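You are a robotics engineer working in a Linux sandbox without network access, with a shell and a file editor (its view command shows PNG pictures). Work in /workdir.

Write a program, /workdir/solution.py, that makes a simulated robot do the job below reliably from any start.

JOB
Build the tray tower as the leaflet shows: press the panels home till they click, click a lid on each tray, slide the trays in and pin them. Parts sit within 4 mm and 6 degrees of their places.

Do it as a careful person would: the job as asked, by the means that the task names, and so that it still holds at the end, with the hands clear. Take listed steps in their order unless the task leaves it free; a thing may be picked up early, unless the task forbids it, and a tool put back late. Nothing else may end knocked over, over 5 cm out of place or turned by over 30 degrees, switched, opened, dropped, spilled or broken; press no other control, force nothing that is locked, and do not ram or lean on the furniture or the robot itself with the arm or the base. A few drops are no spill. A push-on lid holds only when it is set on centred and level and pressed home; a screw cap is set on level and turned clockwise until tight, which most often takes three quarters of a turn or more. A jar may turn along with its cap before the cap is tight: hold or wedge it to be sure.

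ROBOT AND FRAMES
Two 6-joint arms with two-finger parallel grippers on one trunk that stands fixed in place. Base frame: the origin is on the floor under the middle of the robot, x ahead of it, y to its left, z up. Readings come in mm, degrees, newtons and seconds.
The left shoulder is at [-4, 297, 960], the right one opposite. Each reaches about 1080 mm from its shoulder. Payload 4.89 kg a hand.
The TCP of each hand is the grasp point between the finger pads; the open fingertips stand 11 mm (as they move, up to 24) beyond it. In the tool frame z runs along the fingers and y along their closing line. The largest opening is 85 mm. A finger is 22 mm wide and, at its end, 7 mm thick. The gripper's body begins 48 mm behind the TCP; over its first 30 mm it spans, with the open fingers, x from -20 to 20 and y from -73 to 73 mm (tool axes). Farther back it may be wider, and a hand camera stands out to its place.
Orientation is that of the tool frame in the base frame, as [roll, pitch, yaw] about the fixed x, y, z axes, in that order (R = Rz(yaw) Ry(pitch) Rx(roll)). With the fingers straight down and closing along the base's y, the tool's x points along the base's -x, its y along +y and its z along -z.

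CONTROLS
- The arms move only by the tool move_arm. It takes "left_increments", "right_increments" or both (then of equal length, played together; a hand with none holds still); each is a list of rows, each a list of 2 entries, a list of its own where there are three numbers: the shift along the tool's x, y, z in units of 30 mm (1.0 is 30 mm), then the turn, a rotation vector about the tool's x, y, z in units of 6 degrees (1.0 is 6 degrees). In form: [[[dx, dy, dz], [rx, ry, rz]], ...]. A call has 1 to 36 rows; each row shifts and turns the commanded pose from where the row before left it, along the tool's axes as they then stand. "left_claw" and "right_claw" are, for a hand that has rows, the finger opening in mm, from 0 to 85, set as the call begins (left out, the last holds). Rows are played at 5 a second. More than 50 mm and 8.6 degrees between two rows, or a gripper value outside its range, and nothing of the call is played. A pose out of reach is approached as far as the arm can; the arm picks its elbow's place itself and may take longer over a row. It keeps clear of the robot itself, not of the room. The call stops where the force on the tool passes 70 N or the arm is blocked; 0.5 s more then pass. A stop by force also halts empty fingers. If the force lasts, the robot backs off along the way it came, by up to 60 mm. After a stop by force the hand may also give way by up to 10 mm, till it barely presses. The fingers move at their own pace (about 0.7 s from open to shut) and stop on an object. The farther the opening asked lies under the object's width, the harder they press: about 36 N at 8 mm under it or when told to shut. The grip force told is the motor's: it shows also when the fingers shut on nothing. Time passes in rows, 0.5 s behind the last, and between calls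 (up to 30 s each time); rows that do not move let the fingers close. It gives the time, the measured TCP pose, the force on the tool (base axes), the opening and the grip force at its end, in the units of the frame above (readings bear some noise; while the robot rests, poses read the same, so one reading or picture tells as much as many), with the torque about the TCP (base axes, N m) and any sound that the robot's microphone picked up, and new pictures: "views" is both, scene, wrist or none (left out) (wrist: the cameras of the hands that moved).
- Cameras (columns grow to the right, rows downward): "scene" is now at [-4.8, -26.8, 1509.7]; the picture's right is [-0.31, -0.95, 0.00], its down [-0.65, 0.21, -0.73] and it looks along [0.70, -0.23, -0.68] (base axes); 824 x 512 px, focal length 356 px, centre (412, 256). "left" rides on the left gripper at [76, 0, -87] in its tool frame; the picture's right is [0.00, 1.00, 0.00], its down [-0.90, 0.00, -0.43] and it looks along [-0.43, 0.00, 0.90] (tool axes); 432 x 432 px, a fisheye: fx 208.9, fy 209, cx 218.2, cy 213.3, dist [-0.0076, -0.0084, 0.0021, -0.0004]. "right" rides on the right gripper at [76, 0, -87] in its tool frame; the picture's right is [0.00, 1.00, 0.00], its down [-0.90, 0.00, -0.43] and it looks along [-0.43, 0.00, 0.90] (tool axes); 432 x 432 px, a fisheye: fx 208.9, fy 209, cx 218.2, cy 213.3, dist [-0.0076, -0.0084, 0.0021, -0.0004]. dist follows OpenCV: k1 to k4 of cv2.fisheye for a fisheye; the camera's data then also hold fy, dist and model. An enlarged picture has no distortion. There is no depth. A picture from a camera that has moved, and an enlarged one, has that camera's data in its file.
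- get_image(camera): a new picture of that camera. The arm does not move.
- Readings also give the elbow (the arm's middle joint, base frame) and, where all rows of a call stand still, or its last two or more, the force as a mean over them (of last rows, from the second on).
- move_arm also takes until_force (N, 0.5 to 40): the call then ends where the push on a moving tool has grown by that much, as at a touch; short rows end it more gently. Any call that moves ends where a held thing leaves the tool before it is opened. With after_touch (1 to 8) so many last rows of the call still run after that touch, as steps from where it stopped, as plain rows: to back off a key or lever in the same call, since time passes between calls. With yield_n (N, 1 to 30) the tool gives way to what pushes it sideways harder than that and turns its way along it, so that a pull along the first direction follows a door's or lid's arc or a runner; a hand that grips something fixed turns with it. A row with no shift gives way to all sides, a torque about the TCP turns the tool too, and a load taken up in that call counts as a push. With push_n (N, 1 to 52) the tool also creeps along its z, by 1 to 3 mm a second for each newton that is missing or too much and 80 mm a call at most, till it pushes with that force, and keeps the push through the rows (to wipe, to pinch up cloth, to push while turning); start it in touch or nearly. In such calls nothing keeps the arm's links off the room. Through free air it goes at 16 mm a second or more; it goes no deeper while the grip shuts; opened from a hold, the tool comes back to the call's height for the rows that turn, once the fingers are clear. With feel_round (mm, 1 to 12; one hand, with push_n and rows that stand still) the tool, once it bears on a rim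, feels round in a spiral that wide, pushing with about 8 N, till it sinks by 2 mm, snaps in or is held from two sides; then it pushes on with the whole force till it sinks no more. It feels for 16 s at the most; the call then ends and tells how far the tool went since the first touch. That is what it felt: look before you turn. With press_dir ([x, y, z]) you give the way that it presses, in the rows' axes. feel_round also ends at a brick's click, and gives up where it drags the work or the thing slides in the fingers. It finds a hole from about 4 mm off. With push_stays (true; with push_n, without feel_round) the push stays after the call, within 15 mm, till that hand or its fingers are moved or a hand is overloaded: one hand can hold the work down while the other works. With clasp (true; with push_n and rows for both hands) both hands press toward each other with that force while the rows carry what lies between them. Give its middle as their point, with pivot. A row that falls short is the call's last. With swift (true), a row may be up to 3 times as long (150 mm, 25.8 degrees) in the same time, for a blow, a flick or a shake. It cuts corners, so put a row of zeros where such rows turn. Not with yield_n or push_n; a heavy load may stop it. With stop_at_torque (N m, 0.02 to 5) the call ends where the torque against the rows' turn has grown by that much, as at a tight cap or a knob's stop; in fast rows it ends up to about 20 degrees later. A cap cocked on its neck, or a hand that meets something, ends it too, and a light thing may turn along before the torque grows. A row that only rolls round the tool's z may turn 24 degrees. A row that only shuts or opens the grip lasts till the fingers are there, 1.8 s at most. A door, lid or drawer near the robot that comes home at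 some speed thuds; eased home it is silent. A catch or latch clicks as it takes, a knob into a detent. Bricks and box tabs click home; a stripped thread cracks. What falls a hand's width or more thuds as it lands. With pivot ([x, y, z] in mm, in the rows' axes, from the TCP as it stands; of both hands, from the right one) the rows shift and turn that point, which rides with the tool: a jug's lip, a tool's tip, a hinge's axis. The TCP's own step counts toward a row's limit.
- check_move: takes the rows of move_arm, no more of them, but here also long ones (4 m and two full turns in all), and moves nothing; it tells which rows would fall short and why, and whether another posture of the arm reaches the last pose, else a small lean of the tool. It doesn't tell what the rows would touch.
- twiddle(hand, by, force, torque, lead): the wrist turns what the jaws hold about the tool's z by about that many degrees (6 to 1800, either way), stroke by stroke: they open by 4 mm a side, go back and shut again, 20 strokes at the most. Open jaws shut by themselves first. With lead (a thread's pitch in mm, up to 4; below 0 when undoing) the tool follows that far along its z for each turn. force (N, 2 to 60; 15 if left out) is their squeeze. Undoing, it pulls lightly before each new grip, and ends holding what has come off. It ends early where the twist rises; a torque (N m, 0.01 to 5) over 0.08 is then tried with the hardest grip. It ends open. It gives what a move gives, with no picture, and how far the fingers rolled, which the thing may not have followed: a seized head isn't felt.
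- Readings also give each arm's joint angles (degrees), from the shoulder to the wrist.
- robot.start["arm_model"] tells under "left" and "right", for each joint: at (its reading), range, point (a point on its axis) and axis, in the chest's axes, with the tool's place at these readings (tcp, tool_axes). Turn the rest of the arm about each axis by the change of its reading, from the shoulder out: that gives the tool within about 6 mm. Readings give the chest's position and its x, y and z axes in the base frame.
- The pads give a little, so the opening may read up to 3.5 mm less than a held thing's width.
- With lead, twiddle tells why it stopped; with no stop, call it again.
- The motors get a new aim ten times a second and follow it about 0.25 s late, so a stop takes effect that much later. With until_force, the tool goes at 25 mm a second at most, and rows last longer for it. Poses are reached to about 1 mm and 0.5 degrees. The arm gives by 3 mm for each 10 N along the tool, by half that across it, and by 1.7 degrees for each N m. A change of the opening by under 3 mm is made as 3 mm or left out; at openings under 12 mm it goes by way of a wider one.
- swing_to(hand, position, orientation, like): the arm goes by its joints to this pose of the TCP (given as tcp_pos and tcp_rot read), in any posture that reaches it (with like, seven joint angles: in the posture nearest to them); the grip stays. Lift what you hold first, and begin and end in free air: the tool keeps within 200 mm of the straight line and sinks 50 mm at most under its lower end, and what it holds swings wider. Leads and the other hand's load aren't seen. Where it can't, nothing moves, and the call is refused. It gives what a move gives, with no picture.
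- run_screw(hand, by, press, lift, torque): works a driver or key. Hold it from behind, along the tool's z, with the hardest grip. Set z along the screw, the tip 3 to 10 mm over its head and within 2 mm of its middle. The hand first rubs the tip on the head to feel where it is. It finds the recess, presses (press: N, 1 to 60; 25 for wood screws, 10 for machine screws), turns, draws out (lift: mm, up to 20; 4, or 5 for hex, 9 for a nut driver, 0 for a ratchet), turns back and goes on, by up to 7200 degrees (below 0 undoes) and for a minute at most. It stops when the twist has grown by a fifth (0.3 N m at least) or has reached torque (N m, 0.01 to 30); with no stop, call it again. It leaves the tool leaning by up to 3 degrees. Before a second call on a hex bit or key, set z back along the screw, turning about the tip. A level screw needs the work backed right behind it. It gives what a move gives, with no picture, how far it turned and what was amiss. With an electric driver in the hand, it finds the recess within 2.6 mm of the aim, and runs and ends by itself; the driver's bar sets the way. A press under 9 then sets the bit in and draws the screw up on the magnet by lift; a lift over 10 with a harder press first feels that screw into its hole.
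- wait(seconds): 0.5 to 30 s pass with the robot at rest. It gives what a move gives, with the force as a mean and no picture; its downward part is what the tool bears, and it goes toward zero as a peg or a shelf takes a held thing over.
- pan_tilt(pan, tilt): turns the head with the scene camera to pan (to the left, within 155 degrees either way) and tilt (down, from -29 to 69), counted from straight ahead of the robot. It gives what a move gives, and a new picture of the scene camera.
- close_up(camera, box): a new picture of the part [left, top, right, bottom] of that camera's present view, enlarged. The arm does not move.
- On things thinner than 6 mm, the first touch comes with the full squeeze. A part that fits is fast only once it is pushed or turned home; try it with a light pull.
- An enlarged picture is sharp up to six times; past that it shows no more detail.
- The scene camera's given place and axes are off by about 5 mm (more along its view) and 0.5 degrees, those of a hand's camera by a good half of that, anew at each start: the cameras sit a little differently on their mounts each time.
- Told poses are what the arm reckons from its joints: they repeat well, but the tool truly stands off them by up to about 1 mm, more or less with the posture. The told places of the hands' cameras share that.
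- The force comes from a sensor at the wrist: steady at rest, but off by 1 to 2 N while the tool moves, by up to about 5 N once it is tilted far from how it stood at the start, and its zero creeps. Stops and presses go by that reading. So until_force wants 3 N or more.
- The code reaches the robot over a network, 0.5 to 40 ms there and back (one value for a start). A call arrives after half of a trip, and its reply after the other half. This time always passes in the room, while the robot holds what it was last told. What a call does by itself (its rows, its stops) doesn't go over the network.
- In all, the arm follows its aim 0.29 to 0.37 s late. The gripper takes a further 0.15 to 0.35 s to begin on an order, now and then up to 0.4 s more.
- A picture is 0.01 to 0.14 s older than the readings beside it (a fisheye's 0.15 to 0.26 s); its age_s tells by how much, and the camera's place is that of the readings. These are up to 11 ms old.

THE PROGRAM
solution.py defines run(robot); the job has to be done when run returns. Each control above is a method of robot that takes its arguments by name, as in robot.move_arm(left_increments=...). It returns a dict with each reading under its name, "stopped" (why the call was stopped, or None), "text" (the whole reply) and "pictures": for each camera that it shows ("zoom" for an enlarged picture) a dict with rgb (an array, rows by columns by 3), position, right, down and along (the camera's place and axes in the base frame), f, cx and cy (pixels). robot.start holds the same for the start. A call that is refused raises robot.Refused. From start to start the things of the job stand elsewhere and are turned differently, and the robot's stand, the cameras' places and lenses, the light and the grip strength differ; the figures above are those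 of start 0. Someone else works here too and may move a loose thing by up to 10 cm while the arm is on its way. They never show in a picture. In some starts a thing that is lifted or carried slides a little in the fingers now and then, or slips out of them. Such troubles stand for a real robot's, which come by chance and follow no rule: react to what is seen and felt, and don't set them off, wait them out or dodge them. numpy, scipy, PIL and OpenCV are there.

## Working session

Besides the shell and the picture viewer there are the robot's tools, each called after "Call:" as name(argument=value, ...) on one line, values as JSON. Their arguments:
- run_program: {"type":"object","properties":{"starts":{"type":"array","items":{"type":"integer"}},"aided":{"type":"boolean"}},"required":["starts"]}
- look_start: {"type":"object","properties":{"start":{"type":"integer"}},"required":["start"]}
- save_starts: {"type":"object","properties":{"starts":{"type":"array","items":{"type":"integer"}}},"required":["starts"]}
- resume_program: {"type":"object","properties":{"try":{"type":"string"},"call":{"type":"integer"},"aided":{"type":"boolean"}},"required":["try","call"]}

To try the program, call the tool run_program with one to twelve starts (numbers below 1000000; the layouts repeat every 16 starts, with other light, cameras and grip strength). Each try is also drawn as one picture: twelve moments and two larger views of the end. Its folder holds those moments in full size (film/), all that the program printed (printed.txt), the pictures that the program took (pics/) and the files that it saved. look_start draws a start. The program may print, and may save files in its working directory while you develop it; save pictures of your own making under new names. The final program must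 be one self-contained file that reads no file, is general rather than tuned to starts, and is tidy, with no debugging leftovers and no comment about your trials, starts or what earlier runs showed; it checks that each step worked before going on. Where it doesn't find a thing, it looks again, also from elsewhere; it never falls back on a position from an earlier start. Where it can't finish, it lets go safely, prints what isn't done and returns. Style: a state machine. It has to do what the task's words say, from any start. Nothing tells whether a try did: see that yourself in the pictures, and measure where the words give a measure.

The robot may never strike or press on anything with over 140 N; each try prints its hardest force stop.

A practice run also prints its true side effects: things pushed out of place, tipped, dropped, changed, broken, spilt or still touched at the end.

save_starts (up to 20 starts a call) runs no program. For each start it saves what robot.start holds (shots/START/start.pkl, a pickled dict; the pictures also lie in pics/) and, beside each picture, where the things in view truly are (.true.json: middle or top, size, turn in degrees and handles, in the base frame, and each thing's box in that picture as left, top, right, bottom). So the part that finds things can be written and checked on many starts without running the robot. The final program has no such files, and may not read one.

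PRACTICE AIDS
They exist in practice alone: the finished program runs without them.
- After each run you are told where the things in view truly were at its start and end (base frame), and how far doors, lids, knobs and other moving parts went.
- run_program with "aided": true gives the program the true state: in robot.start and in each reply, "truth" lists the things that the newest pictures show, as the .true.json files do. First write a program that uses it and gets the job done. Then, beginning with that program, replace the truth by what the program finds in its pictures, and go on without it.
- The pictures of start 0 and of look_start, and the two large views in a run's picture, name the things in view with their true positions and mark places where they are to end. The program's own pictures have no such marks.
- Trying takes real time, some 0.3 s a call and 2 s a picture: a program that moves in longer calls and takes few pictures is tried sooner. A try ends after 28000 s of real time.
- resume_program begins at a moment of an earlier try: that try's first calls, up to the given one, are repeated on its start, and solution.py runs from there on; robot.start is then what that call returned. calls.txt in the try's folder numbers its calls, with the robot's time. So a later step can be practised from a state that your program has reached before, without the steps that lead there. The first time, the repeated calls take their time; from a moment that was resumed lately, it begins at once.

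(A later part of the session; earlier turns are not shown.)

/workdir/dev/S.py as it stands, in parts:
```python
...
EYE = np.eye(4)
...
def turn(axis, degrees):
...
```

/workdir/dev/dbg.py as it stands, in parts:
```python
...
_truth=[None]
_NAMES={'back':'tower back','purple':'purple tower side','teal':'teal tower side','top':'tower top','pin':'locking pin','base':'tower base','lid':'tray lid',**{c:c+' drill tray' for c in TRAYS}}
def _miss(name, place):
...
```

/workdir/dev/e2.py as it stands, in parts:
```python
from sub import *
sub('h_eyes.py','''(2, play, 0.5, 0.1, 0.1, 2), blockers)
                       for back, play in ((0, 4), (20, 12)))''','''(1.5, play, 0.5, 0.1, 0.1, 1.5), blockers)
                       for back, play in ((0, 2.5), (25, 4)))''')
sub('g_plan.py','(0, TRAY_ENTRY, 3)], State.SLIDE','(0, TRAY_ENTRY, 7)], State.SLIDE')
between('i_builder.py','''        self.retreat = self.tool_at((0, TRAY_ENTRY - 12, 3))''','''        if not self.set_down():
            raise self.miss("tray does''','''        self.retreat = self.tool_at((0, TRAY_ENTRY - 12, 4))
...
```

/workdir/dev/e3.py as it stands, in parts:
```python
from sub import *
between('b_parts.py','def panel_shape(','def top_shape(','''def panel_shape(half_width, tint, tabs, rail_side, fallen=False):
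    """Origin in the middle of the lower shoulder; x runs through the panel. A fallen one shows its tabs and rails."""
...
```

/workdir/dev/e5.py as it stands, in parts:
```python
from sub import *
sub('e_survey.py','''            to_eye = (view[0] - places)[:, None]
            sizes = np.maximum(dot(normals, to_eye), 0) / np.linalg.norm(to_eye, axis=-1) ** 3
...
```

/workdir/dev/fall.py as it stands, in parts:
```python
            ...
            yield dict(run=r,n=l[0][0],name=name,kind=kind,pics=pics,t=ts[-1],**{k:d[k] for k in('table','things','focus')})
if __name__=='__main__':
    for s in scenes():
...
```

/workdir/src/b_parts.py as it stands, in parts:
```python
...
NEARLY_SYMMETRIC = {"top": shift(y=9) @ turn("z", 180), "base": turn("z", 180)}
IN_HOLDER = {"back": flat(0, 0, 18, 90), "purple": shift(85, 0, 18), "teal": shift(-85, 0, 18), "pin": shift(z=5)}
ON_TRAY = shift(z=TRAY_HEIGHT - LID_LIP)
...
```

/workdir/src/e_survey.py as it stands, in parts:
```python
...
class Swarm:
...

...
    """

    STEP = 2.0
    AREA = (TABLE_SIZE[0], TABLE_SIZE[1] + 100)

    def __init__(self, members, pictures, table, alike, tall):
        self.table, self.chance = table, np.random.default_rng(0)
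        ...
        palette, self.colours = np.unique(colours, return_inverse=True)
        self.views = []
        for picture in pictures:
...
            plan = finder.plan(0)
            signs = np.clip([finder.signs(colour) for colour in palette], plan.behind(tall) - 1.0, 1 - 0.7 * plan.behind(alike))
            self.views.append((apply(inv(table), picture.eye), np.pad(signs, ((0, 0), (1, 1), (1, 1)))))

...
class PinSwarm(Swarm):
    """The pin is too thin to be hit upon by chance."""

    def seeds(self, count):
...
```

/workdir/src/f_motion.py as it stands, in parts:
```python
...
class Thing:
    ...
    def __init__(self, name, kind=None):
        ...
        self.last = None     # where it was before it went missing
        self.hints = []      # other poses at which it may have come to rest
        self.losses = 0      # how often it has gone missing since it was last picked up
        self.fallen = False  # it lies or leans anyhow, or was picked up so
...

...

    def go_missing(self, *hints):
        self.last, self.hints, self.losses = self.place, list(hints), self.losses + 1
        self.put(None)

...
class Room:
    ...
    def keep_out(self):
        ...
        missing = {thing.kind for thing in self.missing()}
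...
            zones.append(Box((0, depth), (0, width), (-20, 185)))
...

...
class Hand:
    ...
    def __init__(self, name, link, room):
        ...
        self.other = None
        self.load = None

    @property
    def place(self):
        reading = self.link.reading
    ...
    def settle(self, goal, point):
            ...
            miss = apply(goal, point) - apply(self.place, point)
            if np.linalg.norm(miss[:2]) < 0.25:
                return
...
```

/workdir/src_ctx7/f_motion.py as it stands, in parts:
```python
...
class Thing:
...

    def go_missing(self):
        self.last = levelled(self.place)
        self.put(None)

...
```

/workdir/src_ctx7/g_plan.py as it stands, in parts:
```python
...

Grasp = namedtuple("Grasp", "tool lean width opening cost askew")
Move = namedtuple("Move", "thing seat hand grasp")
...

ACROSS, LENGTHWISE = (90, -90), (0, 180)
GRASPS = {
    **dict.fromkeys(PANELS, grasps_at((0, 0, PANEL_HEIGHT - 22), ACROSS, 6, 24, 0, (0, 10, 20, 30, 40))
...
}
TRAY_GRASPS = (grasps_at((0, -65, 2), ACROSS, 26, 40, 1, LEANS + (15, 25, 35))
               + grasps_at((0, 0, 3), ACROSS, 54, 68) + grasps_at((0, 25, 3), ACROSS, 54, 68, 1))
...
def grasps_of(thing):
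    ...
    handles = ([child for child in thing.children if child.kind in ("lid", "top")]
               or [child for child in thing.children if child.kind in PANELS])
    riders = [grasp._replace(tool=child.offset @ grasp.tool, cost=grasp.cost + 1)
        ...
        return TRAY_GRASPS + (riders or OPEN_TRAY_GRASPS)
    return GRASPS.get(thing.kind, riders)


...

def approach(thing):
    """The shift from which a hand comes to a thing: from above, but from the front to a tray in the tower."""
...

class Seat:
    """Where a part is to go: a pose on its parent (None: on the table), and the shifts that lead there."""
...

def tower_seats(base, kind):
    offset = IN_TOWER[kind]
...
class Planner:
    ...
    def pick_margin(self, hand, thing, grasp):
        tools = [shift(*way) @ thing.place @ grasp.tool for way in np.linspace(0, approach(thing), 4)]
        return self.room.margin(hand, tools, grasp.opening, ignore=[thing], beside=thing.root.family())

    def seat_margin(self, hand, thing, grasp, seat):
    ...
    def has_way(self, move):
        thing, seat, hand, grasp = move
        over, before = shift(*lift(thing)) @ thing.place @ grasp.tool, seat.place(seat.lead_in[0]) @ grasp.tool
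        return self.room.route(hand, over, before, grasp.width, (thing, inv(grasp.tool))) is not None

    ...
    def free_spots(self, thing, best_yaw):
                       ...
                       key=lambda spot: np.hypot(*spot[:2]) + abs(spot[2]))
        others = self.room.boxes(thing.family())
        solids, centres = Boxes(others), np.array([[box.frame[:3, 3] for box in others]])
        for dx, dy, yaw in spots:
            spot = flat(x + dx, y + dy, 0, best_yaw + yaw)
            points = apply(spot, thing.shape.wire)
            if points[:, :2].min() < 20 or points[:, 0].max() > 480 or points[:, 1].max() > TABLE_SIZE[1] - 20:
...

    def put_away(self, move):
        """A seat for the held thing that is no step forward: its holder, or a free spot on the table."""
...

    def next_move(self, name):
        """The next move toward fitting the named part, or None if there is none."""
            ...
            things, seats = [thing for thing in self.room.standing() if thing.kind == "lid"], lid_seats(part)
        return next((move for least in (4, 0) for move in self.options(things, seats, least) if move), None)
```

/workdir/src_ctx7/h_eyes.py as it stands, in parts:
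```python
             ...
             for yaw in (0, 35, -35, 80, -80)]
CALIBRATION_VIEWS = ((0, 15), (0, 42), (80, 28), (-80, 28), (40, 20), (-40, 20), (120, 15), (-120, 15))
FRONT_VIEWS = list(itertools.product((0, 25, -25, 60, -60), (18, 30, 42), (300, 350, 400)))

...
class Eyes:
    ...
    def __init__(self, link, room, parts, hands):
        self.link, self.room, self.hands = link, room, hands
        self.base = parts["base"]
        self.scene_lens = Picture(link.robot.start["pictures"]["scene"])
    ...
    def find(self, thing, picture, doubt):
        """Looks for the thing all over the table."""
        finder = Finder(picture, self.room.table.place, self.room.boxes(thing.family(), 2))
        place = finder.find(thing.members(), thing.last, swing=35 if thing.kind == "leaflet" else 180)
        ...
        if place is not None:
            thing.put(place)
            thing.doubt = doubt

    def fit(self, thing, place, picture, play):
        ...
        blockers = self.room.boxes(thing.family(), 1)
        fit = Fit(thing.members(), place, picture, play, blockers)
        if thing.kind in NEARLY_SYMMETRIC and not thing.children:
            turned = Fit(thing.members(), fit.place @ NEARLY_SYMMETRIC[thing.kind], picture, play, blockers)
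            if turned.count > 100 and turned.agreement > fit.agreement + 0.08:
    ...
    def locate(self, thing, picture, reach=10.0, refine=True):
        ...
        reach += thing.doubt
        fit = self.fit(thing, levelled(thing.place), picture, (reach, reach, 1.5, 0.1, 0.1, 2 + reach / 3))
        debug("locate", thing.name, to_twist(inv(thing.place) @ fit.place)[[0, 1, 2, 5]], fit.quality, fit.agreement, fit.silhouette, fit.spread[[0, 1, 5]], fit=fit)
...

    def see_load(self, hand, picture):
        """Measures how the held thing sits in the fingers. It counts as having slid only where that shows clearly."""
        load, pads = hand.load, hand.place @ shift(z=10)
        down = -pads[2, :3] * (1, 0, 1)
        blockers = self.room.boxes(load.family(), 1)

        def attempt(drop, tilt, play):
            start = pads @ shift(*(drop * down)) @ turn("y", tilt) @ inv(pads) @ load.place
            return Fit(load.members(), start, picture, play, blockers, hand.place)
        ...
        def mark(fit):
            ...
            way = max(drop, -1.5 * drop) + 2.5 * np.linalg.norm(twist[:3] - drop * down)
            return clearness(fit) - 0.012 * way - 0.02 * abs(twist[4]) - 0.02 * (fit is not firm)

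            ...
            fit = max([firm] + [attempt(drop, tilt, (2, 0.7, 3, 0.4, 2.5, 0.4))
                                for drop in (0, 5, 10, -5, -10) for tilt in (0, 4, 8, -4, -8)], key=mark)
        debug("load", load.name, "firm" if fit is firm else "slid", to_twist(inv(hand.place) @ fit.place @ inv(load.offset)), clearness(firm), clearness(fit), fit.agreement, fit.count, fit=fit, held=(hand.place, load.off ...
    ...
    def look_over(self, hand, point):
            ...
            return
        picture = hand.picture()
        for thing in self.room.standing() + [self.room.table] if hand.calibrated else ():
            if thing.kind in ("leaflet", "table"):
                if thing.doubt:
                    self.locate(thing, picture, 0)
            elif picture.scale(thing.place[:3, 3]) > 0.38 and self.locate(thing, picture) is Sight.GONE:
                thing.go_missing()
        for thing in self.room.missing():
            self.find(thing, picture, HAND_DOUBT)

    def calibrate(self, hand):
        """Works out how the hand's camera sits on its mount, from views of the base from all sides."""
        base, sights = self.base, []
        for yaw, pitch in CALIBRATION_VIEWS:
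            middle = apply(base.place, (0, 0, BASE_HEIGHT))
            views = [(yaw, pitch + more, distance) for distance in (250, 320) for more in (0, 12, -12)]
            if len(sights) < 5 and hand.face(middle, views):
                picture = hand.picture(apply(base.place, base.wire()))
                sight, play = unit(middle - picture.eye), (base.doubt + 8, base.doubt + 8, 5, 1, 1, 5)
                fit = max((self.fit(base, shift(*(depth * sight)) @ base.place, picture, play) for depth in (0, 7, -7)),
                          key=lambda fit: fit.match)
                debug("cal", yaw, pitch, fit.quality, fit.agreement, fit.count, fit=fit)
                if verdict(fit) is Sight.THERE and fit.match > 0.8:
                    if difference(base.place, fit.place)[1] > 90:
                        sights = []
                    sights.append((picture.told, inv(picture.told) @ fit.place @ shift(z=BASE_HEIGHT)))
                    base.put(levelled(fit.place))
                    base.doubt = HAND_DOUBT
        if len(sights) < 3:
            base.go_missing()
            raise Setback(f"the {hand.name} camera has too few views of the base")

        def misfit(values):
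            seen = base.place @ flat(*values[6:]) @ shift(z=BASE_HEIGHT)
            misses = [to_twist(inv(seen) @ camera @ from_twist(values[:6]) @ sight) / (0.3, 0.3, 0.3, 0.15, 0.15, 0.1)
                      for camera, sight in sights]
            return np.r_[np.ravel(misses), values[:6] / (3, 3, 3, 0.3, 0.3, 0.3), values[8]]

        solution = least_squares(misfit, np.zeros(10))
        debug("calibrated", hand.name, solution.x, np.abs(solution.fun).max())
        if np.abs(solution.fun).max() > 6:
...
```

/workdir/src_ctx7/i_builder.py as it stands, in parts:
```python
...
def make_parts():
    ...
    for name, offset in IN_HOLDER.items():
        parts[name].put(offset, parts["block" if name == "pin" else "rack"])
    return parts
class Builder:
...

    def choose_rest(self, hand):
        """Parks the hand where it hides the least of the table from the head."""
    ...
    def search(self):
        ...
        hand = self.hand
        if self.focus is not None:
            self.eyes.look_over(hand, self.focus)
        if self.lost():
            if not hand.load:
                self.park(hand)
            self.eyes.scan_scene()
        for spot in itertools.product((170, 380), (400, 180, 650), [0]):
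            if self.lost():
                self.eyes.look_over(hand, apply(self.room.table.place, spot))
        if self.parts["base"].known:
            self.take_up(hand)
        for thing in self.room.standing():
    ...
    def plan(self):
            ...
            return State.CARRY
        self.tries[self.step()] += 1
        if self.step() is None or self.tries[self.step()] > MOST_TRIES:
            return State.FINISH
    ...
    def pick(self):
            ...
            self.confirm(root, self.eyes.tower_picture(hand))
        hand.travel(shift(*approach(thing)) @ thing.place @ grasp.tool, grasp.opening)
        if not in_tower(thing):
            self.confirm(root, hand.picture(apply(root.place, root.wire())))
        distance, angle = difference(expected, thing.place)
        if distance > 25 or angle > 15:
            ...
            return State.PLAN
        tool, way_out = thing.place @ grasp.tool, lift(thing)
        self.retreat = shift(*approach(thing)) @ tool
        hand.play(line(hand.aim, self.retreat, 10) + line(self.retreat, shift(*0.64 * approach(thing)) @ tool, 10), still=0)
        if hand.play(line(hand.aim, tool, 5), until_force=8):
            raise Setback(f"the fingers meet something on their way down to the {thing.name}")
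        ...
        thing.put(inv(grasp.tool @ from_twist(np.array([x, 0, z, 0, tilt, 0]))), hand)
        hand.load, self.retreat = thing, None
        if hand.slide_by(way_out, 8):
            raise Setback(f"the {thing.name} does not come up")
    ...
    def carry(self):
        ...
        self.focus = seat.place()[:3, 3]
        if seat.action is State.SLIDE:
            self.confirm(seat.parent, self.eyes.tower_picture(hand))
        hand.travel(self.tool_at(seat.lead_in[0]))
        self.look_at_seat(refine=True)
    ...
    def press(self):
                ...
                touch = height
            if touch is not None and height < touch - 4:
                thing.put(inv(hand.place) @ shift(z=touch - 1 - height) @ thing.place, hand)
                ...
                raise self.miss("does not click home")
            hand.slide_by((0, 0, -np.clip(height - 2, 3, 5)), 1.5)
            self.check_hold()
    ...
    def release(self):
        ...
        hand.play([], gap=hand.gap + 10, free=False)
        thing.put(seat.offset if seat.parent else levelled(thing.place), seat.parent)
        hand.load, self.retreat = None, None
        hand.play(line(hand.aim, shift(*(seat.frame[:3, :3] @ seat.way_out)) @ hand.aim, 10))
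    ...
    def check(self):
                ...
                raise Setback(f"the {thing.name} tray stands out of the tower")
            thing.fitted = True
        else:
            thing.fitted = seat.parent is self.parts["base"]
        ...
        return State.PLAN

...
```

```bash
cd /workdir/dev && python3 - <<'EOF'
from sub import *
sub('f_motion.py','''        self.hints = []      # other poses at which it may have come to rest
''','')
sub('f_motion.py','''    def go_missing(self, *hints):
        self.last, self.hints, self.losses = self.place, list(hints), self.losses + 1
''','''    def go_missing(self):
        self.last, self.losses = self.place, self.losses + 1
''')
sub('f_motion.py','''        if missing & {"rack", "block", "base", *IN_HOLDER}:''','''        if missing & {"rack", "block", "base"} or (missing & set(HOLDERS) and not self.fallen()):''')
sub('f_motion.py','''            if np.linalg.norm(miss[:2]) < 0.25:''','''            if np.linalg.norm(miss * (1, 1, 0.5)) < 0.3:''')
sub('f_motion.py','''        self.load = None

    @property''','''        self.load = None
        self.pinch = None   # the point, in the tool frame, about which the load can swing

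    @property''')
sub('b_parts.py','''IN_HOLDER = {''','''HOLDERS = {**dict.fromkeys(PANELS, "rack"), "pin": "block"}
IN_HOLDER = {''')
sub('e_survey.py','''    AREA = (TABLE_SIZE[0], TABLE_SIZE[1] + 100)
''','''    AREA = TABLE_SIZE
''')
sub('e_survey.py','''    """The pin is too thin to be hit upon by chance."""
''','''    """The pin is too thin to be hit upon by chance, and may roll to the next table."""

    AREA = (TABLE_SIZE[0], TABLE_SIZE[1] + 100)
''')
sub('e_survey.py','''    Where one of the boxes alike stands, the part's colours prove little; behind the tall ones, their lack nothing.
''','''    Where other things stand, its colours prove little; behind tall ones their lack proves nothing, nor do posters.
''')
sub('e_survey.py','''table, alike, tall):''','''table, others, posters):''')
sub('e_survey.py','''        self.views = []
        for picture in pictures:
            finder = Finder(picture, table, [], self.STEP, self.AREA)''','''        tall = [box for box in others if box.wire(1000)[:, 2].max() > TABLE_HEIGHT + 40]
        self.views = []
        for picture in pictures:
            finder = Finder(picture, table, posters, self.STEP, self.AREA)''')
sub('e_survey.py','''plan.behind(alike))''','''plan.behind(others))''')

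# ---- grasps
sub('g_plan.py','''"tool lean width opening cost askew")''','''"tool lean width opening cost askew pinch", defaults=(False, (0, 0, 10)))''')
sub('g_plan.py','''ACROSS, LENGTHWISE = (90, -90), (0, 180)
''','''def lying_grasps(width, depth, align, height, angles, cost=0.0):
    """Pinches across the y of a part that lies on either side, with the fingers at the angles to its z.

    The pads reach depth under its middle. Of the heights at which they meet it, align picks the one that is height.
    """
    pad = gripper_boxes(width)[0].wire(0.25) * (1, 0, 1)
    grasps = []
    for side, roll, angle in itertools.product((0, 180), (0, 180), angles):
        tool = pointing(0, -angle) @ turn("z", roll)
        tool = shift(x=-depth - apply(tool, pad)[:, 0].min()) @ tool
        meeting = pad[apply(tool, pad)[:, 0] < depth + 0.6]
        tool = turn("z", side) @ shift(z=height - align(apply(tool, meeting)[:, 2])) @ tool
        grasps.append(Grasp(tool, angle, width, min(width + 14, OPEN), cost + 3 * (not roll), False, meeting.mean(axis=0)))
    return grasps


def tab_grasps(foot_width):
    """Pinches of a lying panel's tabs, close to its shoulders."""
    return (lying_grasps(30, 2.4, np.min, PANEL_HEIGHT + 0.6, (30, 37, 45), 6)
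            + lying_grasps(30, 2.4, np.min, PANEL_HEIGHT + 0.6, (90, 105), 5)
            + lying_grasps(foot_width, 2.4, np.max, -0.8, (75, 90, 135, 145), 4))


ACROSS, LENGTHWISE = (90, -90), (0, 180)
''')
sub('g_plan.py','''TRAY_GRASPS = (grasps_at((0, -65''','''LYING_GRASPS = {
    "back": [grasp for height in (105, 70, 35) for grasp in lying_grasps(68, 2.4, np.mean, height, (35, 45, 55, 90))]
            + tab_grasps(40),
    "purple": tab_grasps(60),
    "teal": tab_grasps(74),
    "pin": lying_grasps(18, 6, np.mean, PIN_LENGTH - PIN_HEAD / 2, (35, 45, 55, 90))
           + [grasp for height in (90, 50) for grasp in lying_grasps(6, 3.5, np.mean, height, (45, 90), 4)],
}
TRAY_GRASPS = (grasps_at((0, -65''')
sub('g_plan.py','''               or [child for child in thing.children if child.kind in PANELS])''','''               or [child for child in thing.children if child.fitted])''')
sub('g_plan.py','''    return GRASPS.get(thing.kind, riders)
''','''    return GRASPS.get(thing.kind, riders) + (LYING_GRASPS.get(thing.kind, []) if thing.fallen else [])
''')
between('g_plan.py','def approach(thing):','class Seat:','''def approach(thing, grasp):
    """The shift from which a hand comes to a thing: from above, but from the front to a tray in the tower."""
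    if thing.fallen:
        return -HOVER * (thing.place @ grasp.tool)[:3, 2]
    return thing.parent.place[:3, :3] @ TRAY_WAY_OUT if in_tower(thing) else HOVER * UP


def lift(thing):
    """The shift that takes a thing clear of what it rests in."""
    if in_tower(thing):
        return thing.parent.place[:3, :3] @ (0, TRAY_ENTRY - 12, 2)
    return HOVER * (thing.place[:3, 2] if slant(thing.place) < 30 else UP)


def resting(thing):
    """How a part rests on a level plane: upright, but a panel or the pin on the side that is now its lower one."""
    if thing.kind not in HOLDERS:
        return EYE
    lying = turn("y", -90 if thing.place[2, 0] > 0 else 90) @ shift(*-thing.shape.middle)
    return shift(z=-apply(lying, thing.shape.wire)[:, 2].min()) @ lying


''')
sub('g_plan.py','''def tower_seats(base, kind):''','''def holder_seats(holder, kind):
    yaws, lead_in = (range(0, 360, 30), (70, 47)) if kind == "pin" else ((0, 180), (45, 17))
    return [Seat(holder, IN_HOLDER[kind] @ turn("z", yaw), [(0, 0, z) for z in lead_in], State.LAY) for yaw in yaws]


def tower_seats(base, kind):''')
sub('g_plan.py','''np.linspace(0, approach(thing), 4)]
        return self.room.margin(hand, tools, grasp.opening, ignore=[thing], beside=thing.root.family())
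''','''np.linspace(0, approach(thing, grasp), 4)]
        beside = [other for other in self.room.things if not other.root.doubt] if thing.fallen else []
        return self.room.margin(hand, tools, grasp.opening, ignore=[thing], beside=beside + thing.root.family())
''')
sub('g_plan.py','''        over, before = shift(*lift(thing)) @ thing.place @ grasp.tool, seat.place(seat.lead_in[0]) @ grasp.tool
''','''        over, before = shift(*lift(thing)) @ thing.place @ grasp.tool, seat.place(seat.lead_in[0]) @ grasp.tool
''')
sub('g_plan.py','''            spot = flat(x + dx, y + dy, 0, best_yaw + yaw)
''','''            spot = flat(x + dx, y + dy, 0, best_yaw + yaw) @ attitude
''')
sub('g_plan.py','''        others = self.room.boxes(thing.family())
''','''        others, attitude = self.room.boxes(thing.family()), resting(thing)
''')
between('g_plan.py','    def put_away(self, move):','@@@@' if 0 else '    def next_move(self, name):','''    def homes(self, thing):
        """The seats in the holder that a part came from, if it has one."""
        holder = self.parts.get(HOLDERS.get(thing.kind))
        return holder_seats(holder, thing.kind) if holder and holder.known else []

    def rescues(self, thing, seats, least):
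        """Moves that take a fallen thing to one of the seats, to its holder, or to where it lies better."""
        goals = [goal for goal in (seats, self.homes(thing)) if goal]
        for goal in goals:
            yield self.direct([thing], goal, least)
        if self.can_pick([thing], least):
            yield self.relocation(thing, least, lambda: thing.kind not in HOLDERS
                                  or any(self.direct([thing], goal, least + 2) for goal in goals))
        else:
            yield from self.clearings([thing], least)

    def put_away(self, move):
        """A seat for the held thing that is no step forward: its holder, or a free spot on the table."""
        thing, _, hand, grasp = move
        grasp = grasp._replace(tool=inv(thing.offset))
        spots = self.free_spots(thing, heading(inv(self.room.table.place) @ thing.place))
        return next((seat for seat in itertools.chain(self.homes(thing), map(table_seat, itertools.islice(spots, 200)))
                     if self.seat_margin(hand, thing, grasp, seat) >= 0), None)

''')
sub('g_plan.py','''        return next((move for least in (4, 0) for move in self.options(things, seats, least) if move), None)''',
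'''        ready = seats[0].parent.known and not seats[0].parent.fallen
        searches = [self.rescues(thing, seats if ready and thing in things else [], least)
                    for thing in self.room.fallen() for least in (4, 0)]
        things = [thing for thing in things if thing.known and not thing.fallen]
        searches += [self.options(things, seats, least) for least in (4, 0) if ready and things]
        return next(filter(None, itertools.chain(*searches)), None)''')

# ---- eyes
sub('h_eyes.py','''CALIBRATION_VIEWS = ((0, 15), (0, 42), (80, 28), (-80, 28), (40, 20), (-40, 20), (120, 15), (-120, 15))
''','''SIDES = ((0, 15), (80, 28), (-80, 28), (0, 42), (40, 20), (-40, 20), (120, 15), (-120, 15))
FLIPS = (EYE, turn("x", 180), turn("y", 180), turn("z", 180))
''')
sub('h_eyes.py','''        self.link, self.room, self.hands = link, room, hands
''','''        self.link, self.room, self.parts, self.hands = link, room, parts, hands
''')
sub('h_eyes.py','''        """Looks for the thing all over the table."""
''','''        """Looks all over the table for a thing that should stand on it."""
        if thing.kind in HOLDERS or (thing.kind in LOOSE and thing.losses > 1):
            return
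''')
sub('h_eyes.py','''            thing.put(place)
            thing.doubt = doubt
''','''            thing.put(place)
            thing.doubt, thing.fallen = doubt, False
''')
sub('b_parts.py','''HOLDERS = {''','''LOOSE = PANELS + TRAYS + ("top", "lid", "pin")
HOLDERS = {''')
sub('h_eyes.py','''        fit = Fit(thing.members(), place, picture, play, blockers)
        if thing.kind in NEARLY''','''        fit = Fit(thing.members(), place, picture, play, blockers, shift(*thing.middle) if thing.fallen else None)
        if thing.kind in NEARLY''')
sub('h_eyes.py','''and not thing.children:
            turned''','''and not thing.children and not thing.fallen:
            turned''')
sub('h_eyes.py','''        fit = self.fit(thing, levelled(thing.place), picture, (reach,''','''        place = thing.place if thing.fallen else levelled(thing.place)
        fit = self.fit(thing, place, picture, (reach,''')
sub('h_eyes.py','''    def see_load(self, hand, picture):''','''    def check_holder(self, holder, picture, wanted=None):
        """Notes which parts have left the rack or the block; the wanted one has to show clearly."""
        bare = Fit([(holder.shape, EYE)], holder.place, picture, (10, 10, 1.5, 0.1, 0.1, 5), self.room.boxes([holder], 1))
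        for part in holder.children[:] if verdict(bare) is Sight.THERE else ():
            fit = Fit(part.members(), bare.place @ part.offset, picture, (2, 2, 1, 1, 1, 1), self.room.boxes([part], 1))
            debug("holder", part.name, fit.match, fit.silhouette, fit=fit)
            if verdict(fit) is Sight.GONE or (verdict(fit) is Sight.DOUBTFUL and part is wanted):
                part.go_missing()

    def see_load(self, hand, picture):''')
sub('h_eyes.py','''hand.place @ shift(z=10)
''','''hand.place @ shift(*hand.pinch)
''')
sub('h_eyes.py','''        blockers = self.room.boxes(load.family(), 1)

''','''        blockers = self.room.boxes(load.family(), 1)
        drops, swing, stiffness = ((0, 5), 48, 0.003) if load.fallen else ((0, 5, 10, -5, -10), 8, 0.02)

''')
sub('h_eyes.py','''0.012 * way - 0.02 * abs(twist[4])''','''0.012 * way - stiffness * abs(twist[4])''')
sub('h_eyes.py','''for drop in (0, 5, 10, -5, -10) for tilt in (0, 4, 8, -4, -8)]''','''for drop in drops for tilt in range(-swing, swing + 1, 4)]''')
between('h_eyes.py','''        picture = hand.picture()
        for thing in self.room.standing() + ''','''                picture = hand.picture(apply(base.place, base.wire()))
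                sight, play''','''        picture = hand.picture()
        if hand.calibrated:
            self.check_holders(picture)
            strays = any(thing.kind in HOLDERS for thing in self.room.missing())   # they may lie on anything
            for thing in self.room.standing() + [self.room.table]:
                if thing.kind in ("leaflet", "table"):
                    if thing.doubt:
                        self.locate(thing, picture, 0)
                elif picture.scale(thing.place[:3, 3]) > 0.38 and self.locate(thing, picture) is Sight.GONE and not strays:
                    thing.go_missing()
        for thing in self.room.missing():
            self.find(thing, picture, HAND_DOUBT)

    def check_holders(self, picture):
        for holder in (self.parts["rack"], self.parts["block"]):
            if holder.known and holder.children and picture.scale(holder.place[:3, 3]) > 0.38:
                self.check_holder(holder, picture)

    def circle(self, hand, point, distances):
        """Takes the hand's camera round a point, and yields at each view that it gets to."""
        for yaw, pitch in SIDES:
            if hand.face(point, [(yaw, pitch + more, distance) for distance in distances for more in (0, 12, -12)]):
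                yield

    def fit_anyhow(self, thing, places, pictures, play):
        """The best fit of a fallen thing near the places, any way round but if in doubt as it was; or None."""
        blockers, body = self.room.boxes(thing.family()), thing.shape.boxes[0].frame
        fits = [Fit(thing.members(), place @ body @ flip @ inv(body), pictures[0], [play] * 6, blockers, place @ body,
                    pictures[1:]) for place in places for flip in FLIPS]
        gaps = Boxes(blockers).clearance(np.array([apply(fit.place, [thing.shape.middle]) for fit in fits]))
        debug("anyhow", thing.name, sorted([(round(fit.agreement, 2), fit.count, i) for i, fit in enumerate(fits)], key=lambda t: -t[1] * (t[0] - .5))[:5])
        return max((fit for fit, gap in zip(fits, gaps) if gap > 0 and fit.count > 60), default=None,
                   key=lambda fit: fit.count * (fit.agreement - 0.5 - 0.0003 * difference(thing.last, fit.place)[1]))

    def likely_places(self, thing, pictures):
        """Where a fallen thing may be: where its colours show, under where it was, in its holder or in the tower."""
        leaflet = self.parts["leaflet"]
        swarm = (PinSwarm if thing.kind == "pin" else Swarm)(
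            thing.members(), pictures, self.room.table.place, self.room.boxes([leaflet], 3),
            leaflet.boxes(10) if leaflet.known else [])
        places = swarm.poses(4) + [shift(z=-drop) @ thing.last for drop in np.arange(0, thing.last[2, 3] - TABLE_HEIGHT + 12, 14)]
        for host, seats in ((self.parts.get(HOLDERS.get(thing.kind)), IN_HOLDER), (self.base, IN_TOWER)):
            if thing.kind in seats and host.known:
                places.append(host.place @ seats[thing.kind])
        return places

    def hunt(self, hand, point):
        """Looks round a point for parts that have gone missing and may lie anyhow, even on each other."""
        pictures = [hand.picture() for _ in itertools.islice(self.circle(hand, np.r_[point[:2], TABLE_HEIGHT], (330, 400)), 3)]
        for picture in pictures:
            self.check_holders(picture)
        strays = [thing for thing in self.room.missing() if thing.kind in LOOSE and thing.last is not None]
        for thing in strays + strays[:-1] if len(pictures) > 1 else ():
            if not thing.known:
                thing.fallen = True
                fit = self.fit_anyhow(thing, self.likely_places(thing, pictures), pictures, 7)
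                debug("hunt", thing.name, fit and (fit.agreement, fit.count, apply(fit.place, thing.shape.middle), slant(fit.place)), fit=fit)
                if fit and fit.agreement > 0.55:
                    thing.put(fit.place)
                    self.examine(hand, thing)

    def examine(self, hand, thing):
        """Measures a fallen thing in close views from several sides; it is missing again if they do not bear it out."""
        thing.doubt = HAND_DOUBT
        pictures = [hand.picture(apply(thing.place, thing.wire()))
                    for _ in itertools.islice(self.circle(hand, thing.middle, (230, 300, 380)), 3)]
        fit = self.fit_anyhow(thing, [thing.place], pictures, 5) if len(pictures) > 1 else None
        debug("examine", thing.name, fit and (fit.agreement, fit.count, apply(fit.place, thing.shape.middle), slant(fit.place)), fit=fit, held=fit and (fit.place, EYE))
        if fit is None or fit.agreement < 0.65:
            thing.put(None)
            return
        place, thing.doubt = fit.place, 0.0
        if thing.kind == "pin":   # it is round: its x is taken to point up
            place = place @ turn("z", np.degrees(np.arctan2(place[2, 1], place[2, 0])))
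        thing.put(place)
        if thing.kind not in HOLDERS and abs(place[2, 3] - TABLE_HEIGHT) < 2.5 and slant(place) < 4:
            thing.put(levelled(place))
            thing.fallen = False
        elif thing.kind in TRAYS + ("pin",) and self.base.known and slant(place) < 6:
            x, y, z = apply(inv(self.base.place @ IN_TOWER[thing.kind]), place[:3, 3])
            if max(abs(x), abs(z), y) < 5 and y > (-5 if thing.kind == "pin" else TRAY_ENTRY + 30):
                thing.put(IN_TOWER[thing.kind] @ shift(y=y), self.base)
                thing.fallen, thing.fitted = False, thing.kind == "pin"

    def calibrate(self, hand):
        """Works out how the hand's camera sits on its mount, from views of the base from all sides."""
        base, sights = self.base, []
        middle = apply(base.place, (0, 0, BASE_HEIGHT))
        for _ in self.circle(hand, middle, (250, 320)):
''')
between('h_eyes.py','''                picture = hand.picture(apply(base.place, base.wire()))
                sight, play''','''        if len(sights) < 3:''','''            picture = hand.picture(apply(base.place, base.wire()))
            sight, play = unit(middle - picture.eye), (base.doubt + 8, base.doubt + 8, 5, 1, 1, 5)
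            fit = max((self.fit(base, shift(*(depth * sight)) @ base.place, picture, play) for depth in (0, 7, -7)),
                      key=lambda fit: fit.match)
            debug("cal", fit.quality, fit.agreement, fit.count, fit=fit)
            if verdict(fit) is Sight.THERE and fit.match > 0.8:
                if difference(base.place, fit.place)[1] > 90:
                    sights = []
                sights.append((picture.told, inv(picture.told) @ fit.place @ shift(z=BASE_HEIGHT)))
                base.put(levelled(fit.place))
                base.doubt = HAND_DOUBT
            if len(sights) == 5:
                break
''')

# ---- builder
sub('i_builder.py','''parts["block" if name == "pin" else "rack"])''','''parts[HOLDERS[name]])''')
between('i_builder.py','''        if self.focus is not None:
            self.eyes.look_over(hand, self.focus)''','''        if self.parts["base"].known:
            self.take_up(hand)''','''        if self.focus is not None:
            self.look_round(self.focus)
        if self.lost():
            if not hand.load:
                self.park(hand)
            self.eyes.scan_scene()
        for spot in itertools.product((170, 380), (400, 180, 650), [0]):
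            if self.lost():
                self.look_round(apply(self.room.table.place, spot))
''')
sub('i_builder.py','''    def choose_rest(self, hand):''','''    def look_round(self, point):
        self.eyes.look_over(self.hand, point)
        if self.hand.calibrated and any(thing.kind in LOOSE and thing.losses for thing in self.room.missing()):
            self.eyes.hunt(self.hand, point)
            self.eyes.look_over(self.hand, point)

    def choose_rest(self, hand):''')
sub('i_builder.py','''        if self.lost():
            raise Setback("cannot find''','''        if self.lost() and not self.room.fallen():
            raise Setback("cannot find''')
sub('i_builder.py','''        self.tries[self.step()] += 1
        if self.step() is None''','''        if self.lost() and not self.room.fallen():
            return State.SEARCH
        self.tries[self.step()] += 1
        if self.step() is None''')
between('i_builder.py','''        hand.travel(shift(*approach(thing)) @''','''        distance, angle = difference(expected''','''        hand.travel(shift(*approach(thing, grasp)) @ thing.place @ grasp.tool, grasp.opening)
        if not in_tower(thing):
            picture = hand.picture(apply(root.place, root.wire()))
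            if root is not thing:
                self.eyes.check_holder(root, picture, thing)
            if not thing.known:
                raise Setback(f"the {thing.name} does not stand in its holder")
            self.confirm(root, picture)
''')
sub('i_builder.py','''        tool, way_out = thing.place @ grasp.tool, lift(thing)
        self.retreat = shift(*approach(thing)) @ tool
        hand.play(line(hand.aim, self.retreat, 10) + line(self.retreat, shift(*0.64 * approach(thing)) @ tool, 10), still=0)
''','''        tool, way_in, way_out = thing.place @ grasp.tool, approach(thing, grasp), lift(thing)
        self.retreat = shift(*way_in) @ tool
        hand.play(line(hand.aim, self.retreat, 10) + line(self.retreat, shift(*0.64 * way_in) @ tool, 10), still=0)
''')
sub('i_builder.py','''        hand.load, self.retreat = thing, None
''','''        hand.load, hand.pinch, thing.losses, self.retreat = thing, grasp.pinch, 0, None
''')
sub('i_builder.py','''        if seat.action is State.SLIDE:
            self.confirm(seat.parent, self.eyes.tower_picture(hand))
''','''        if thing.fallen:
            hand.rise(160)
            self.check_hold()
            self.eyes.see_load(hand, hand.picture())
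        if seat.action is State.SLIDE:
            self.confirm(seat.parent, self.eyes.tower_picture(hand))
''')
between('i_builder.py','''            if touch is not None and height < touch - 4:''','''            hand.slide_by((0, 0, -np.clip(height - 2''','''            slid = touch is not None and height < touch - 4
            if slid or push > (HARDEST_PRESS if height < 8 else 25) or height < -18:
                if slid:
                    thing.put(inv(hand.place) @ shift(z=touch - 1 - height) @ thing.place, hand)
                if thing.kind == "back" and self.gone_in()[2] < 4:   # its faces look alike, but it clicks one way round only
                    thing.put(thing.offset @ turn("z", 180), hand)
                raise self.miss("slides in the fingers as it is pressed" if slid else "does not click home")
''')
sub('i_builder.py','''        thing.put(seat.offset if seat.parent else levelled(thing.place), seat.parent)
''','''        thing.fallen = seat.parent is None and thing.kind in HOLDERS
        thing.put(seat.offset if seat.parent else thing.place if thing.fallen else levelled(thing.place), seat.parent)
''')
sub('i_builder.py','''            thing.fitted = True
        else:''','''            thing.fitted = True
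        elif thing.fallen:
            thing.last = thing.place
            self.eyes.examine(hand, thing)
        else:''')
EOF
cd ..; ./build.sh dev/dbg.py; cd dev; cat > sw.py <<'EOF'
from fall import *
from multiprocessing import Pool
SC=list(scenes())
def eyes(s):
    parts=make_parts(); room=Room(list(parts.values())); room.table.put(s['table'])
    for t in parts.values():
        P=s['things'].get(t.name); t.put(P)
    E=Eyes.__new__(Eyes); E.room,E.parts,E.base=room,parts,parts['base']
    t=parts[s['name']]; t.put(None); t.fallen=True; t.last=flat(*s['focus'],heading(parts['rack'].place)+90*(t.kind=='back'))
    if t.kind!='back' and not parts['back'].known:
        for x in s['pics'][0].fits[0]['truth']:
            if x['name']=='tower back' and x['tilt']>60: parts['back'].put(flat(*x['centre'],x['yaw'])@turn('x',90)@turn('z',90)@shift(z=-64))
    return E,t
def job(i):
    s=SC[i]; E,t=eyes(s); t0=time.time(); P=E.likely_places(t,s['pics']); t1=time.time()
    f=E.fit_anyhow(t,P,s['pics'],7); mid=t.shape.middle
    e=[np.linalg.norm(apply(p,mid)-s['t']['centre']) for p in P[:4]]
    if f is None: return i,'none',P
    return i,'%s %s %s tilt %d: swarm err %s | fit err %s tilt %.0f a %.2f n %d  t %.1f %.1f'%(s['run'][-2:],s['n'],s['kind'],s['t']['tilt'],np.round(e),(apply(f.place,mid)-s['t']['centre']).round(1),slant(f.place),f.agreement,f.count,t1-t0,time.time()-t1),[f.place]+P
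if __name__=='__main__':
    K=sys.argv[1:]
    with Pool(2) as P: R=P.map(job,[i for i in range(len(SC)) if not K or SC[i]["kind"] in K])
    pickle.dump({r[0]:r for r in R},open('sw.pkl','wb'))
    for i,l,_ in sorted(R,key=lambda r:SC[r[0]]['kind']): print(i,l)
EOF
python3 sw.py
```

```text
0 16 10 back tilt 90: swarm err [6. 8. 4. 2.] | fit err [ 0.7  1.  -0.5] tilt 90 a 0.84 n 359  t 2.0 5.2
7 17 9 back tilt 0: swarm err [70. 10. 13.  3.] | fit err [ 0.5 -0.5 -2. ] tilt 0 a 0.82 n 288  t 2.0 8.2
14 18 9 back tilt 89: swarm err [ 3. 11.  9.  2.] | fit err [-0.1  1.6 -2.1] tilt 89 a 0.86 n 345  t 2.0 6.4
21 20 9 back tilt 0: swarm err [18. 18. 45. 57.] | fit err [-1.1 -0.2 -2. ] tilt 0 a 0.75 n 261  t 2.0 4.4
26 21 10 back tilt 0: swarm err [82. 66. 36. 36.] | fit err [ 0.1  0.4 -3. ] tilt 1 a 0.59 n 223  t 2.0 3.5
33 22 9 back tilt 7: swarm err [93. 52. 84. 82.] | fit err [-4.5 -2.9  7. ] tilt 171 a 0.68 n 291  t 1.8 4.6
40 23 10 back tilt 100: swarm err [ 6.  5. 10.  7.] | fit err [ 2.5  0.5 -2.2] tilt 102 a 0.86 n 292  t 2.6 6.3
47 24 10 back tilt 98: swarm err [1. 9. 5. 6.] | fit err [ 0.4  1.4 -1.5] tilt 99 a 0.98 n 354  t 1.7 2.9
5 16 25 lid tilt 0: swarm err [ 6. 12. 12.  4.] | fit err [ 0.2  0.3 -1.1] tilt 1 a 0.99 n 228  t 1.3 1.0
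12 17 24 lid tilt 0: swarm err [ 4.  9. 12. 55.] | fit err [-1.3 -0.9  1. ] tilt 1 a 0.99 n 228  t 1.2 0.9
19 18 24 lid tilt 0: swarm err [ 4.  8.  9. 99.] | fit err [-0.  -0.3 -1. ] tilt 1 a 1.00 n 228  t 1.2 1.0
31 21 29 lid tilt 0: swarm err [2. 8. 8. 7.] | fit err [ 0.1  1.2 -0.2] tilt 2 a 1.00 n 228  t 1.3 0.6
38 22 24 lid tilt 4: swarm err [ 4.  6. 17.  9.] | fit err [ 0.  -0.5 -1.3] tilt 4 a 0.99 n 228  t 1.5 1.0
45 23 25 lid tilt 0: swarm err [  2.  10. 103.  96.] | fit err [ 0.2  0.1 -0.4] tilt 1 a 1.00 n 208  t 1.1 0.7
51 24 22 lid tilt 0: swarm err [1. 7. 2. 5.] | fit err [-0.1  0.1 -0.1] tilt 0 a 0.99 n 228  t 1.4 1.1
3 16 19 pin tilt 2: swarm err [ 8. 14.  9. 20.] | fit err [ 1.  -0.3 -0.8] tilt 2 a 0.99 n 135  t 3.6 2.5
10 17 18 pin tilt 87: swarm err [  2.   5. 199. 186.] | fit err [-0.1 -1.1 -0.5] tilt 86 a 0.88 n 179  t 3.2 2.9
17 18 18 pin tilt 84: swarm err [64. 64. 90. 67.] | fit err [44.8 44.5  6.2] tilt 97 a 0.63 n 202  t 3.4 3.3
24 20 18 pin tilt 105: swarm err [285. 285. 344. 362.] | fit err [  17.2 -196.4   24. ] tilt 175 a 0.56 n 121  t 3.7 2.1
29 21 23 pin tilt 0: swarm err [ 5.  7. 10. 14.] | fit err [-0.4 -0.4 -0.5] tilt 0 a 0.98 n 128  t 3.4 2.2
36 22 18 pin tilt 110: swarm err [31. 17. 71.  2.] | fit err [0.8 1.2 0.9] tilt 112 a 0.87 n 204  t 3.6 2.6
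43 23 19 pin tilt 87: swarm err [7. 5. 5. 9.] | fit err [-0.  -0.5 -1.8] tilt 87 a 0.97 n 190  t 3.0 2.3
49 24 16 pin tilt 87: swarm err [  2.  10.  12. 149.] | fit err [-0.5  0.6 -0.8] tilt 87 a 0.92 n 201  t 3.2 1.3
1 16 13 purple tilt 90: swarm err [ 9.  9. 14.  4.] | fit err [-0.4 -0.4 -0.7] tilt 90 a 0.97 n 553  t 1.8 6.5
8 17 12 purple tilt 90: swarm err [11.  9.  8.  3.] | fit err [-1.  -0.6  1.1] tilt 90 a 0.89 n 582  t 1.9 5.1
15 18 12 purple tilt 90: swarm err [6. 7. 8. 9.] | fit err [-0.1 -0.2  0. ] tilt 89 a 0.91 n 576  t 1.9 6.4
22 20 12 purple tilt 12: swarm err [13. 25. 11.  8.] | fit err [-0.  -0.4 -1.4] tilt 11 a 0.97 n 322  t 2.6 6.0
27 21 13 purple tilt 0: swarm err [4. 3. 6. 7.] | fit err [-0.3  0.4 -1.5] tilt 0 a 0.97 n 289  t 1.7 6.8
34 22 12 purple tilt 12: swarm err [ 6. 17. 23. 10.] | fit err [ 0.1 -1.2 -1. ] tilt 12 a 0.99 n 531  t 1.7 6.6
41 23 13 purple tilt 0: swarm err [66.  6.  9. 30.] | fit err [ 0.4  0.8 -0.5] tilt 0 a 0.99 n 220  t 1.9 5.8
48 24 13 purple tilt 0: swarm err [13. 13. 18. 15.] | fit err [ 0.   0.6 -1.5] tilt 0 a 0.95 n 283  t 1.6 3.5
2 16 16 teal tilt 97: swarm err [ 6. 10.  4.  8.] | fit err [ 0.1 -0.5 -1.2] tilt 97 a 0.95 n 429  t 2.7 6.6
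9 17 15 teal tilt 90: swarm err [ 6. 10. 16. 18.] | fit err [-0.6 -0.4 -0.4] tilt 89 a 0.92 n 428  t 1.8 6.6
16 18 15 teal tilt 87: swarm err [ 7.  2.  7. 12.] | fit err [ 0.8  1.  -0.2] tilt 86 a 0.95 n 445  t 2.0 6.1
23 20 15 teal tilt 10: swarm err [ 80.  57. 101.  70.] | fit err [ 0.1 -0.8 -1. ] tilt 10 a 0.84 n 536  t 1.7 5.8
28 21 20 teal tilt 0: swarm err [29. 26. 31. 34.] | fit err [ 0.3 -1.  -0.8] tilt 0 a 0.86 n 341  t 1.6 7.1
35 22 15 teal tilt 14: swarm err [47. 32. 53. 44.] | fit err [ 7.6 14.9 -5.6] tilt 5 a 0.44 n 347  t 1.6 6.0
42 23 16 teal tilt 90: swarm err [22. 15. 13. 16.] | fit err [-0.7 23.3 -1.2] tilt 89 a 0.50 n 445  t 1.9 6.4
4 16 22 top tilt 0: swarm err [18. 17. 21.  6.] | fit err [-0.4 -0.4 -0.2] tilt 1 a 0.91 n 447  t 2.1 2.3
11 17 21 top tilt 0: swarm err [17. 17.  9. 10.] | fit err [-0.  -1.1 -0. ] tilt 1 a 0.94 n 511  t 1.9 2.0
18 18 21 top tilt 0: swarm err [ 26.  14.  21. 114.] | fit err [-0.5 -0.7  0.8] tilt 0 a 0.90 n 365  t 1.7 1.3
25 20 21 top tilt 0: swarm err [18.  4. 12. 15.] | fit err [-1.1 -0.4  0. ] tilt 1 a 0.96 n 476  t 1.7 1.5
30 21 26 top tilt 0: swarm err [16.  3. 10.  2.] | fit err [-0.2  0.4  0.3] tilt 1 a 1.00 n 511  t 1.6 2.3
37 22 21 top tilt 0: swarm err [11.  5. 20.  3.] | fit err [-0.1 -0.9 -0.3] tilt 1 a 0.94 n 447  t 1.7 1.9
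44 23 22 top tilt 0: swarm err [18. 11.  8. 10.] | fit err [ 0.6  0.4 -0. ] tilt 1 a 0.95 n 511  t 2.2 2.1
50 24 19 top tilt 0: swarm err [18. 12.  6. 16.] | fit err [-0.4 -0.6  0.4] tilt 1 a 1.00 n 476  t 2.1 2.1
6 16 28 yellow tilt 0: swarm err [10.  8. 13.  8.] | fit err [-0.1 -0.3  1.8] tilt 17 a 0.92 n 290  t 1.7 2.1
13 17 27 yellow tilt 0: swarm err [11.  9. 14. 20.] | fit err [-0.1 -0.8  1.6] tilt 14 a 0.97 n 290  t 1.7 2.2
20 18 27 yellow tilt 0: swarm err [ 8.  5.  5. 12.] | fit err [0.6 0.3 1.4] tilt 8 a 0.97 n 289  t 1.7 2.2
32 21 32 yellow tilt 0: swarm err [ 6.  7.  8. 14.] | fit err [ 0.4  1.4 -1.7] tilt 17 a 0.94 n 293  t 2.2 1.8
39 22 27 yellow tilt 0: swarm err [ 8. 11. 15. 15.] | fit err [-0.2 -0.5  0.9] tilt 0 a 0.97 n 290  t 1.7 2.8
46 23 28 yellow tilt 0: swarm err [6. 6. 6. 3.] | fit err [0.1 0.1 2.7] tilt 5 a 0.97 n 290  t 2.1 1.1
52 24 25 yellow tilt 0: swarm err [ 4.  4. 10.  2.] | fit err [0.1 0.4 0.5] tilt 5 a 0.99 n 293  t 1.6 1.3
```

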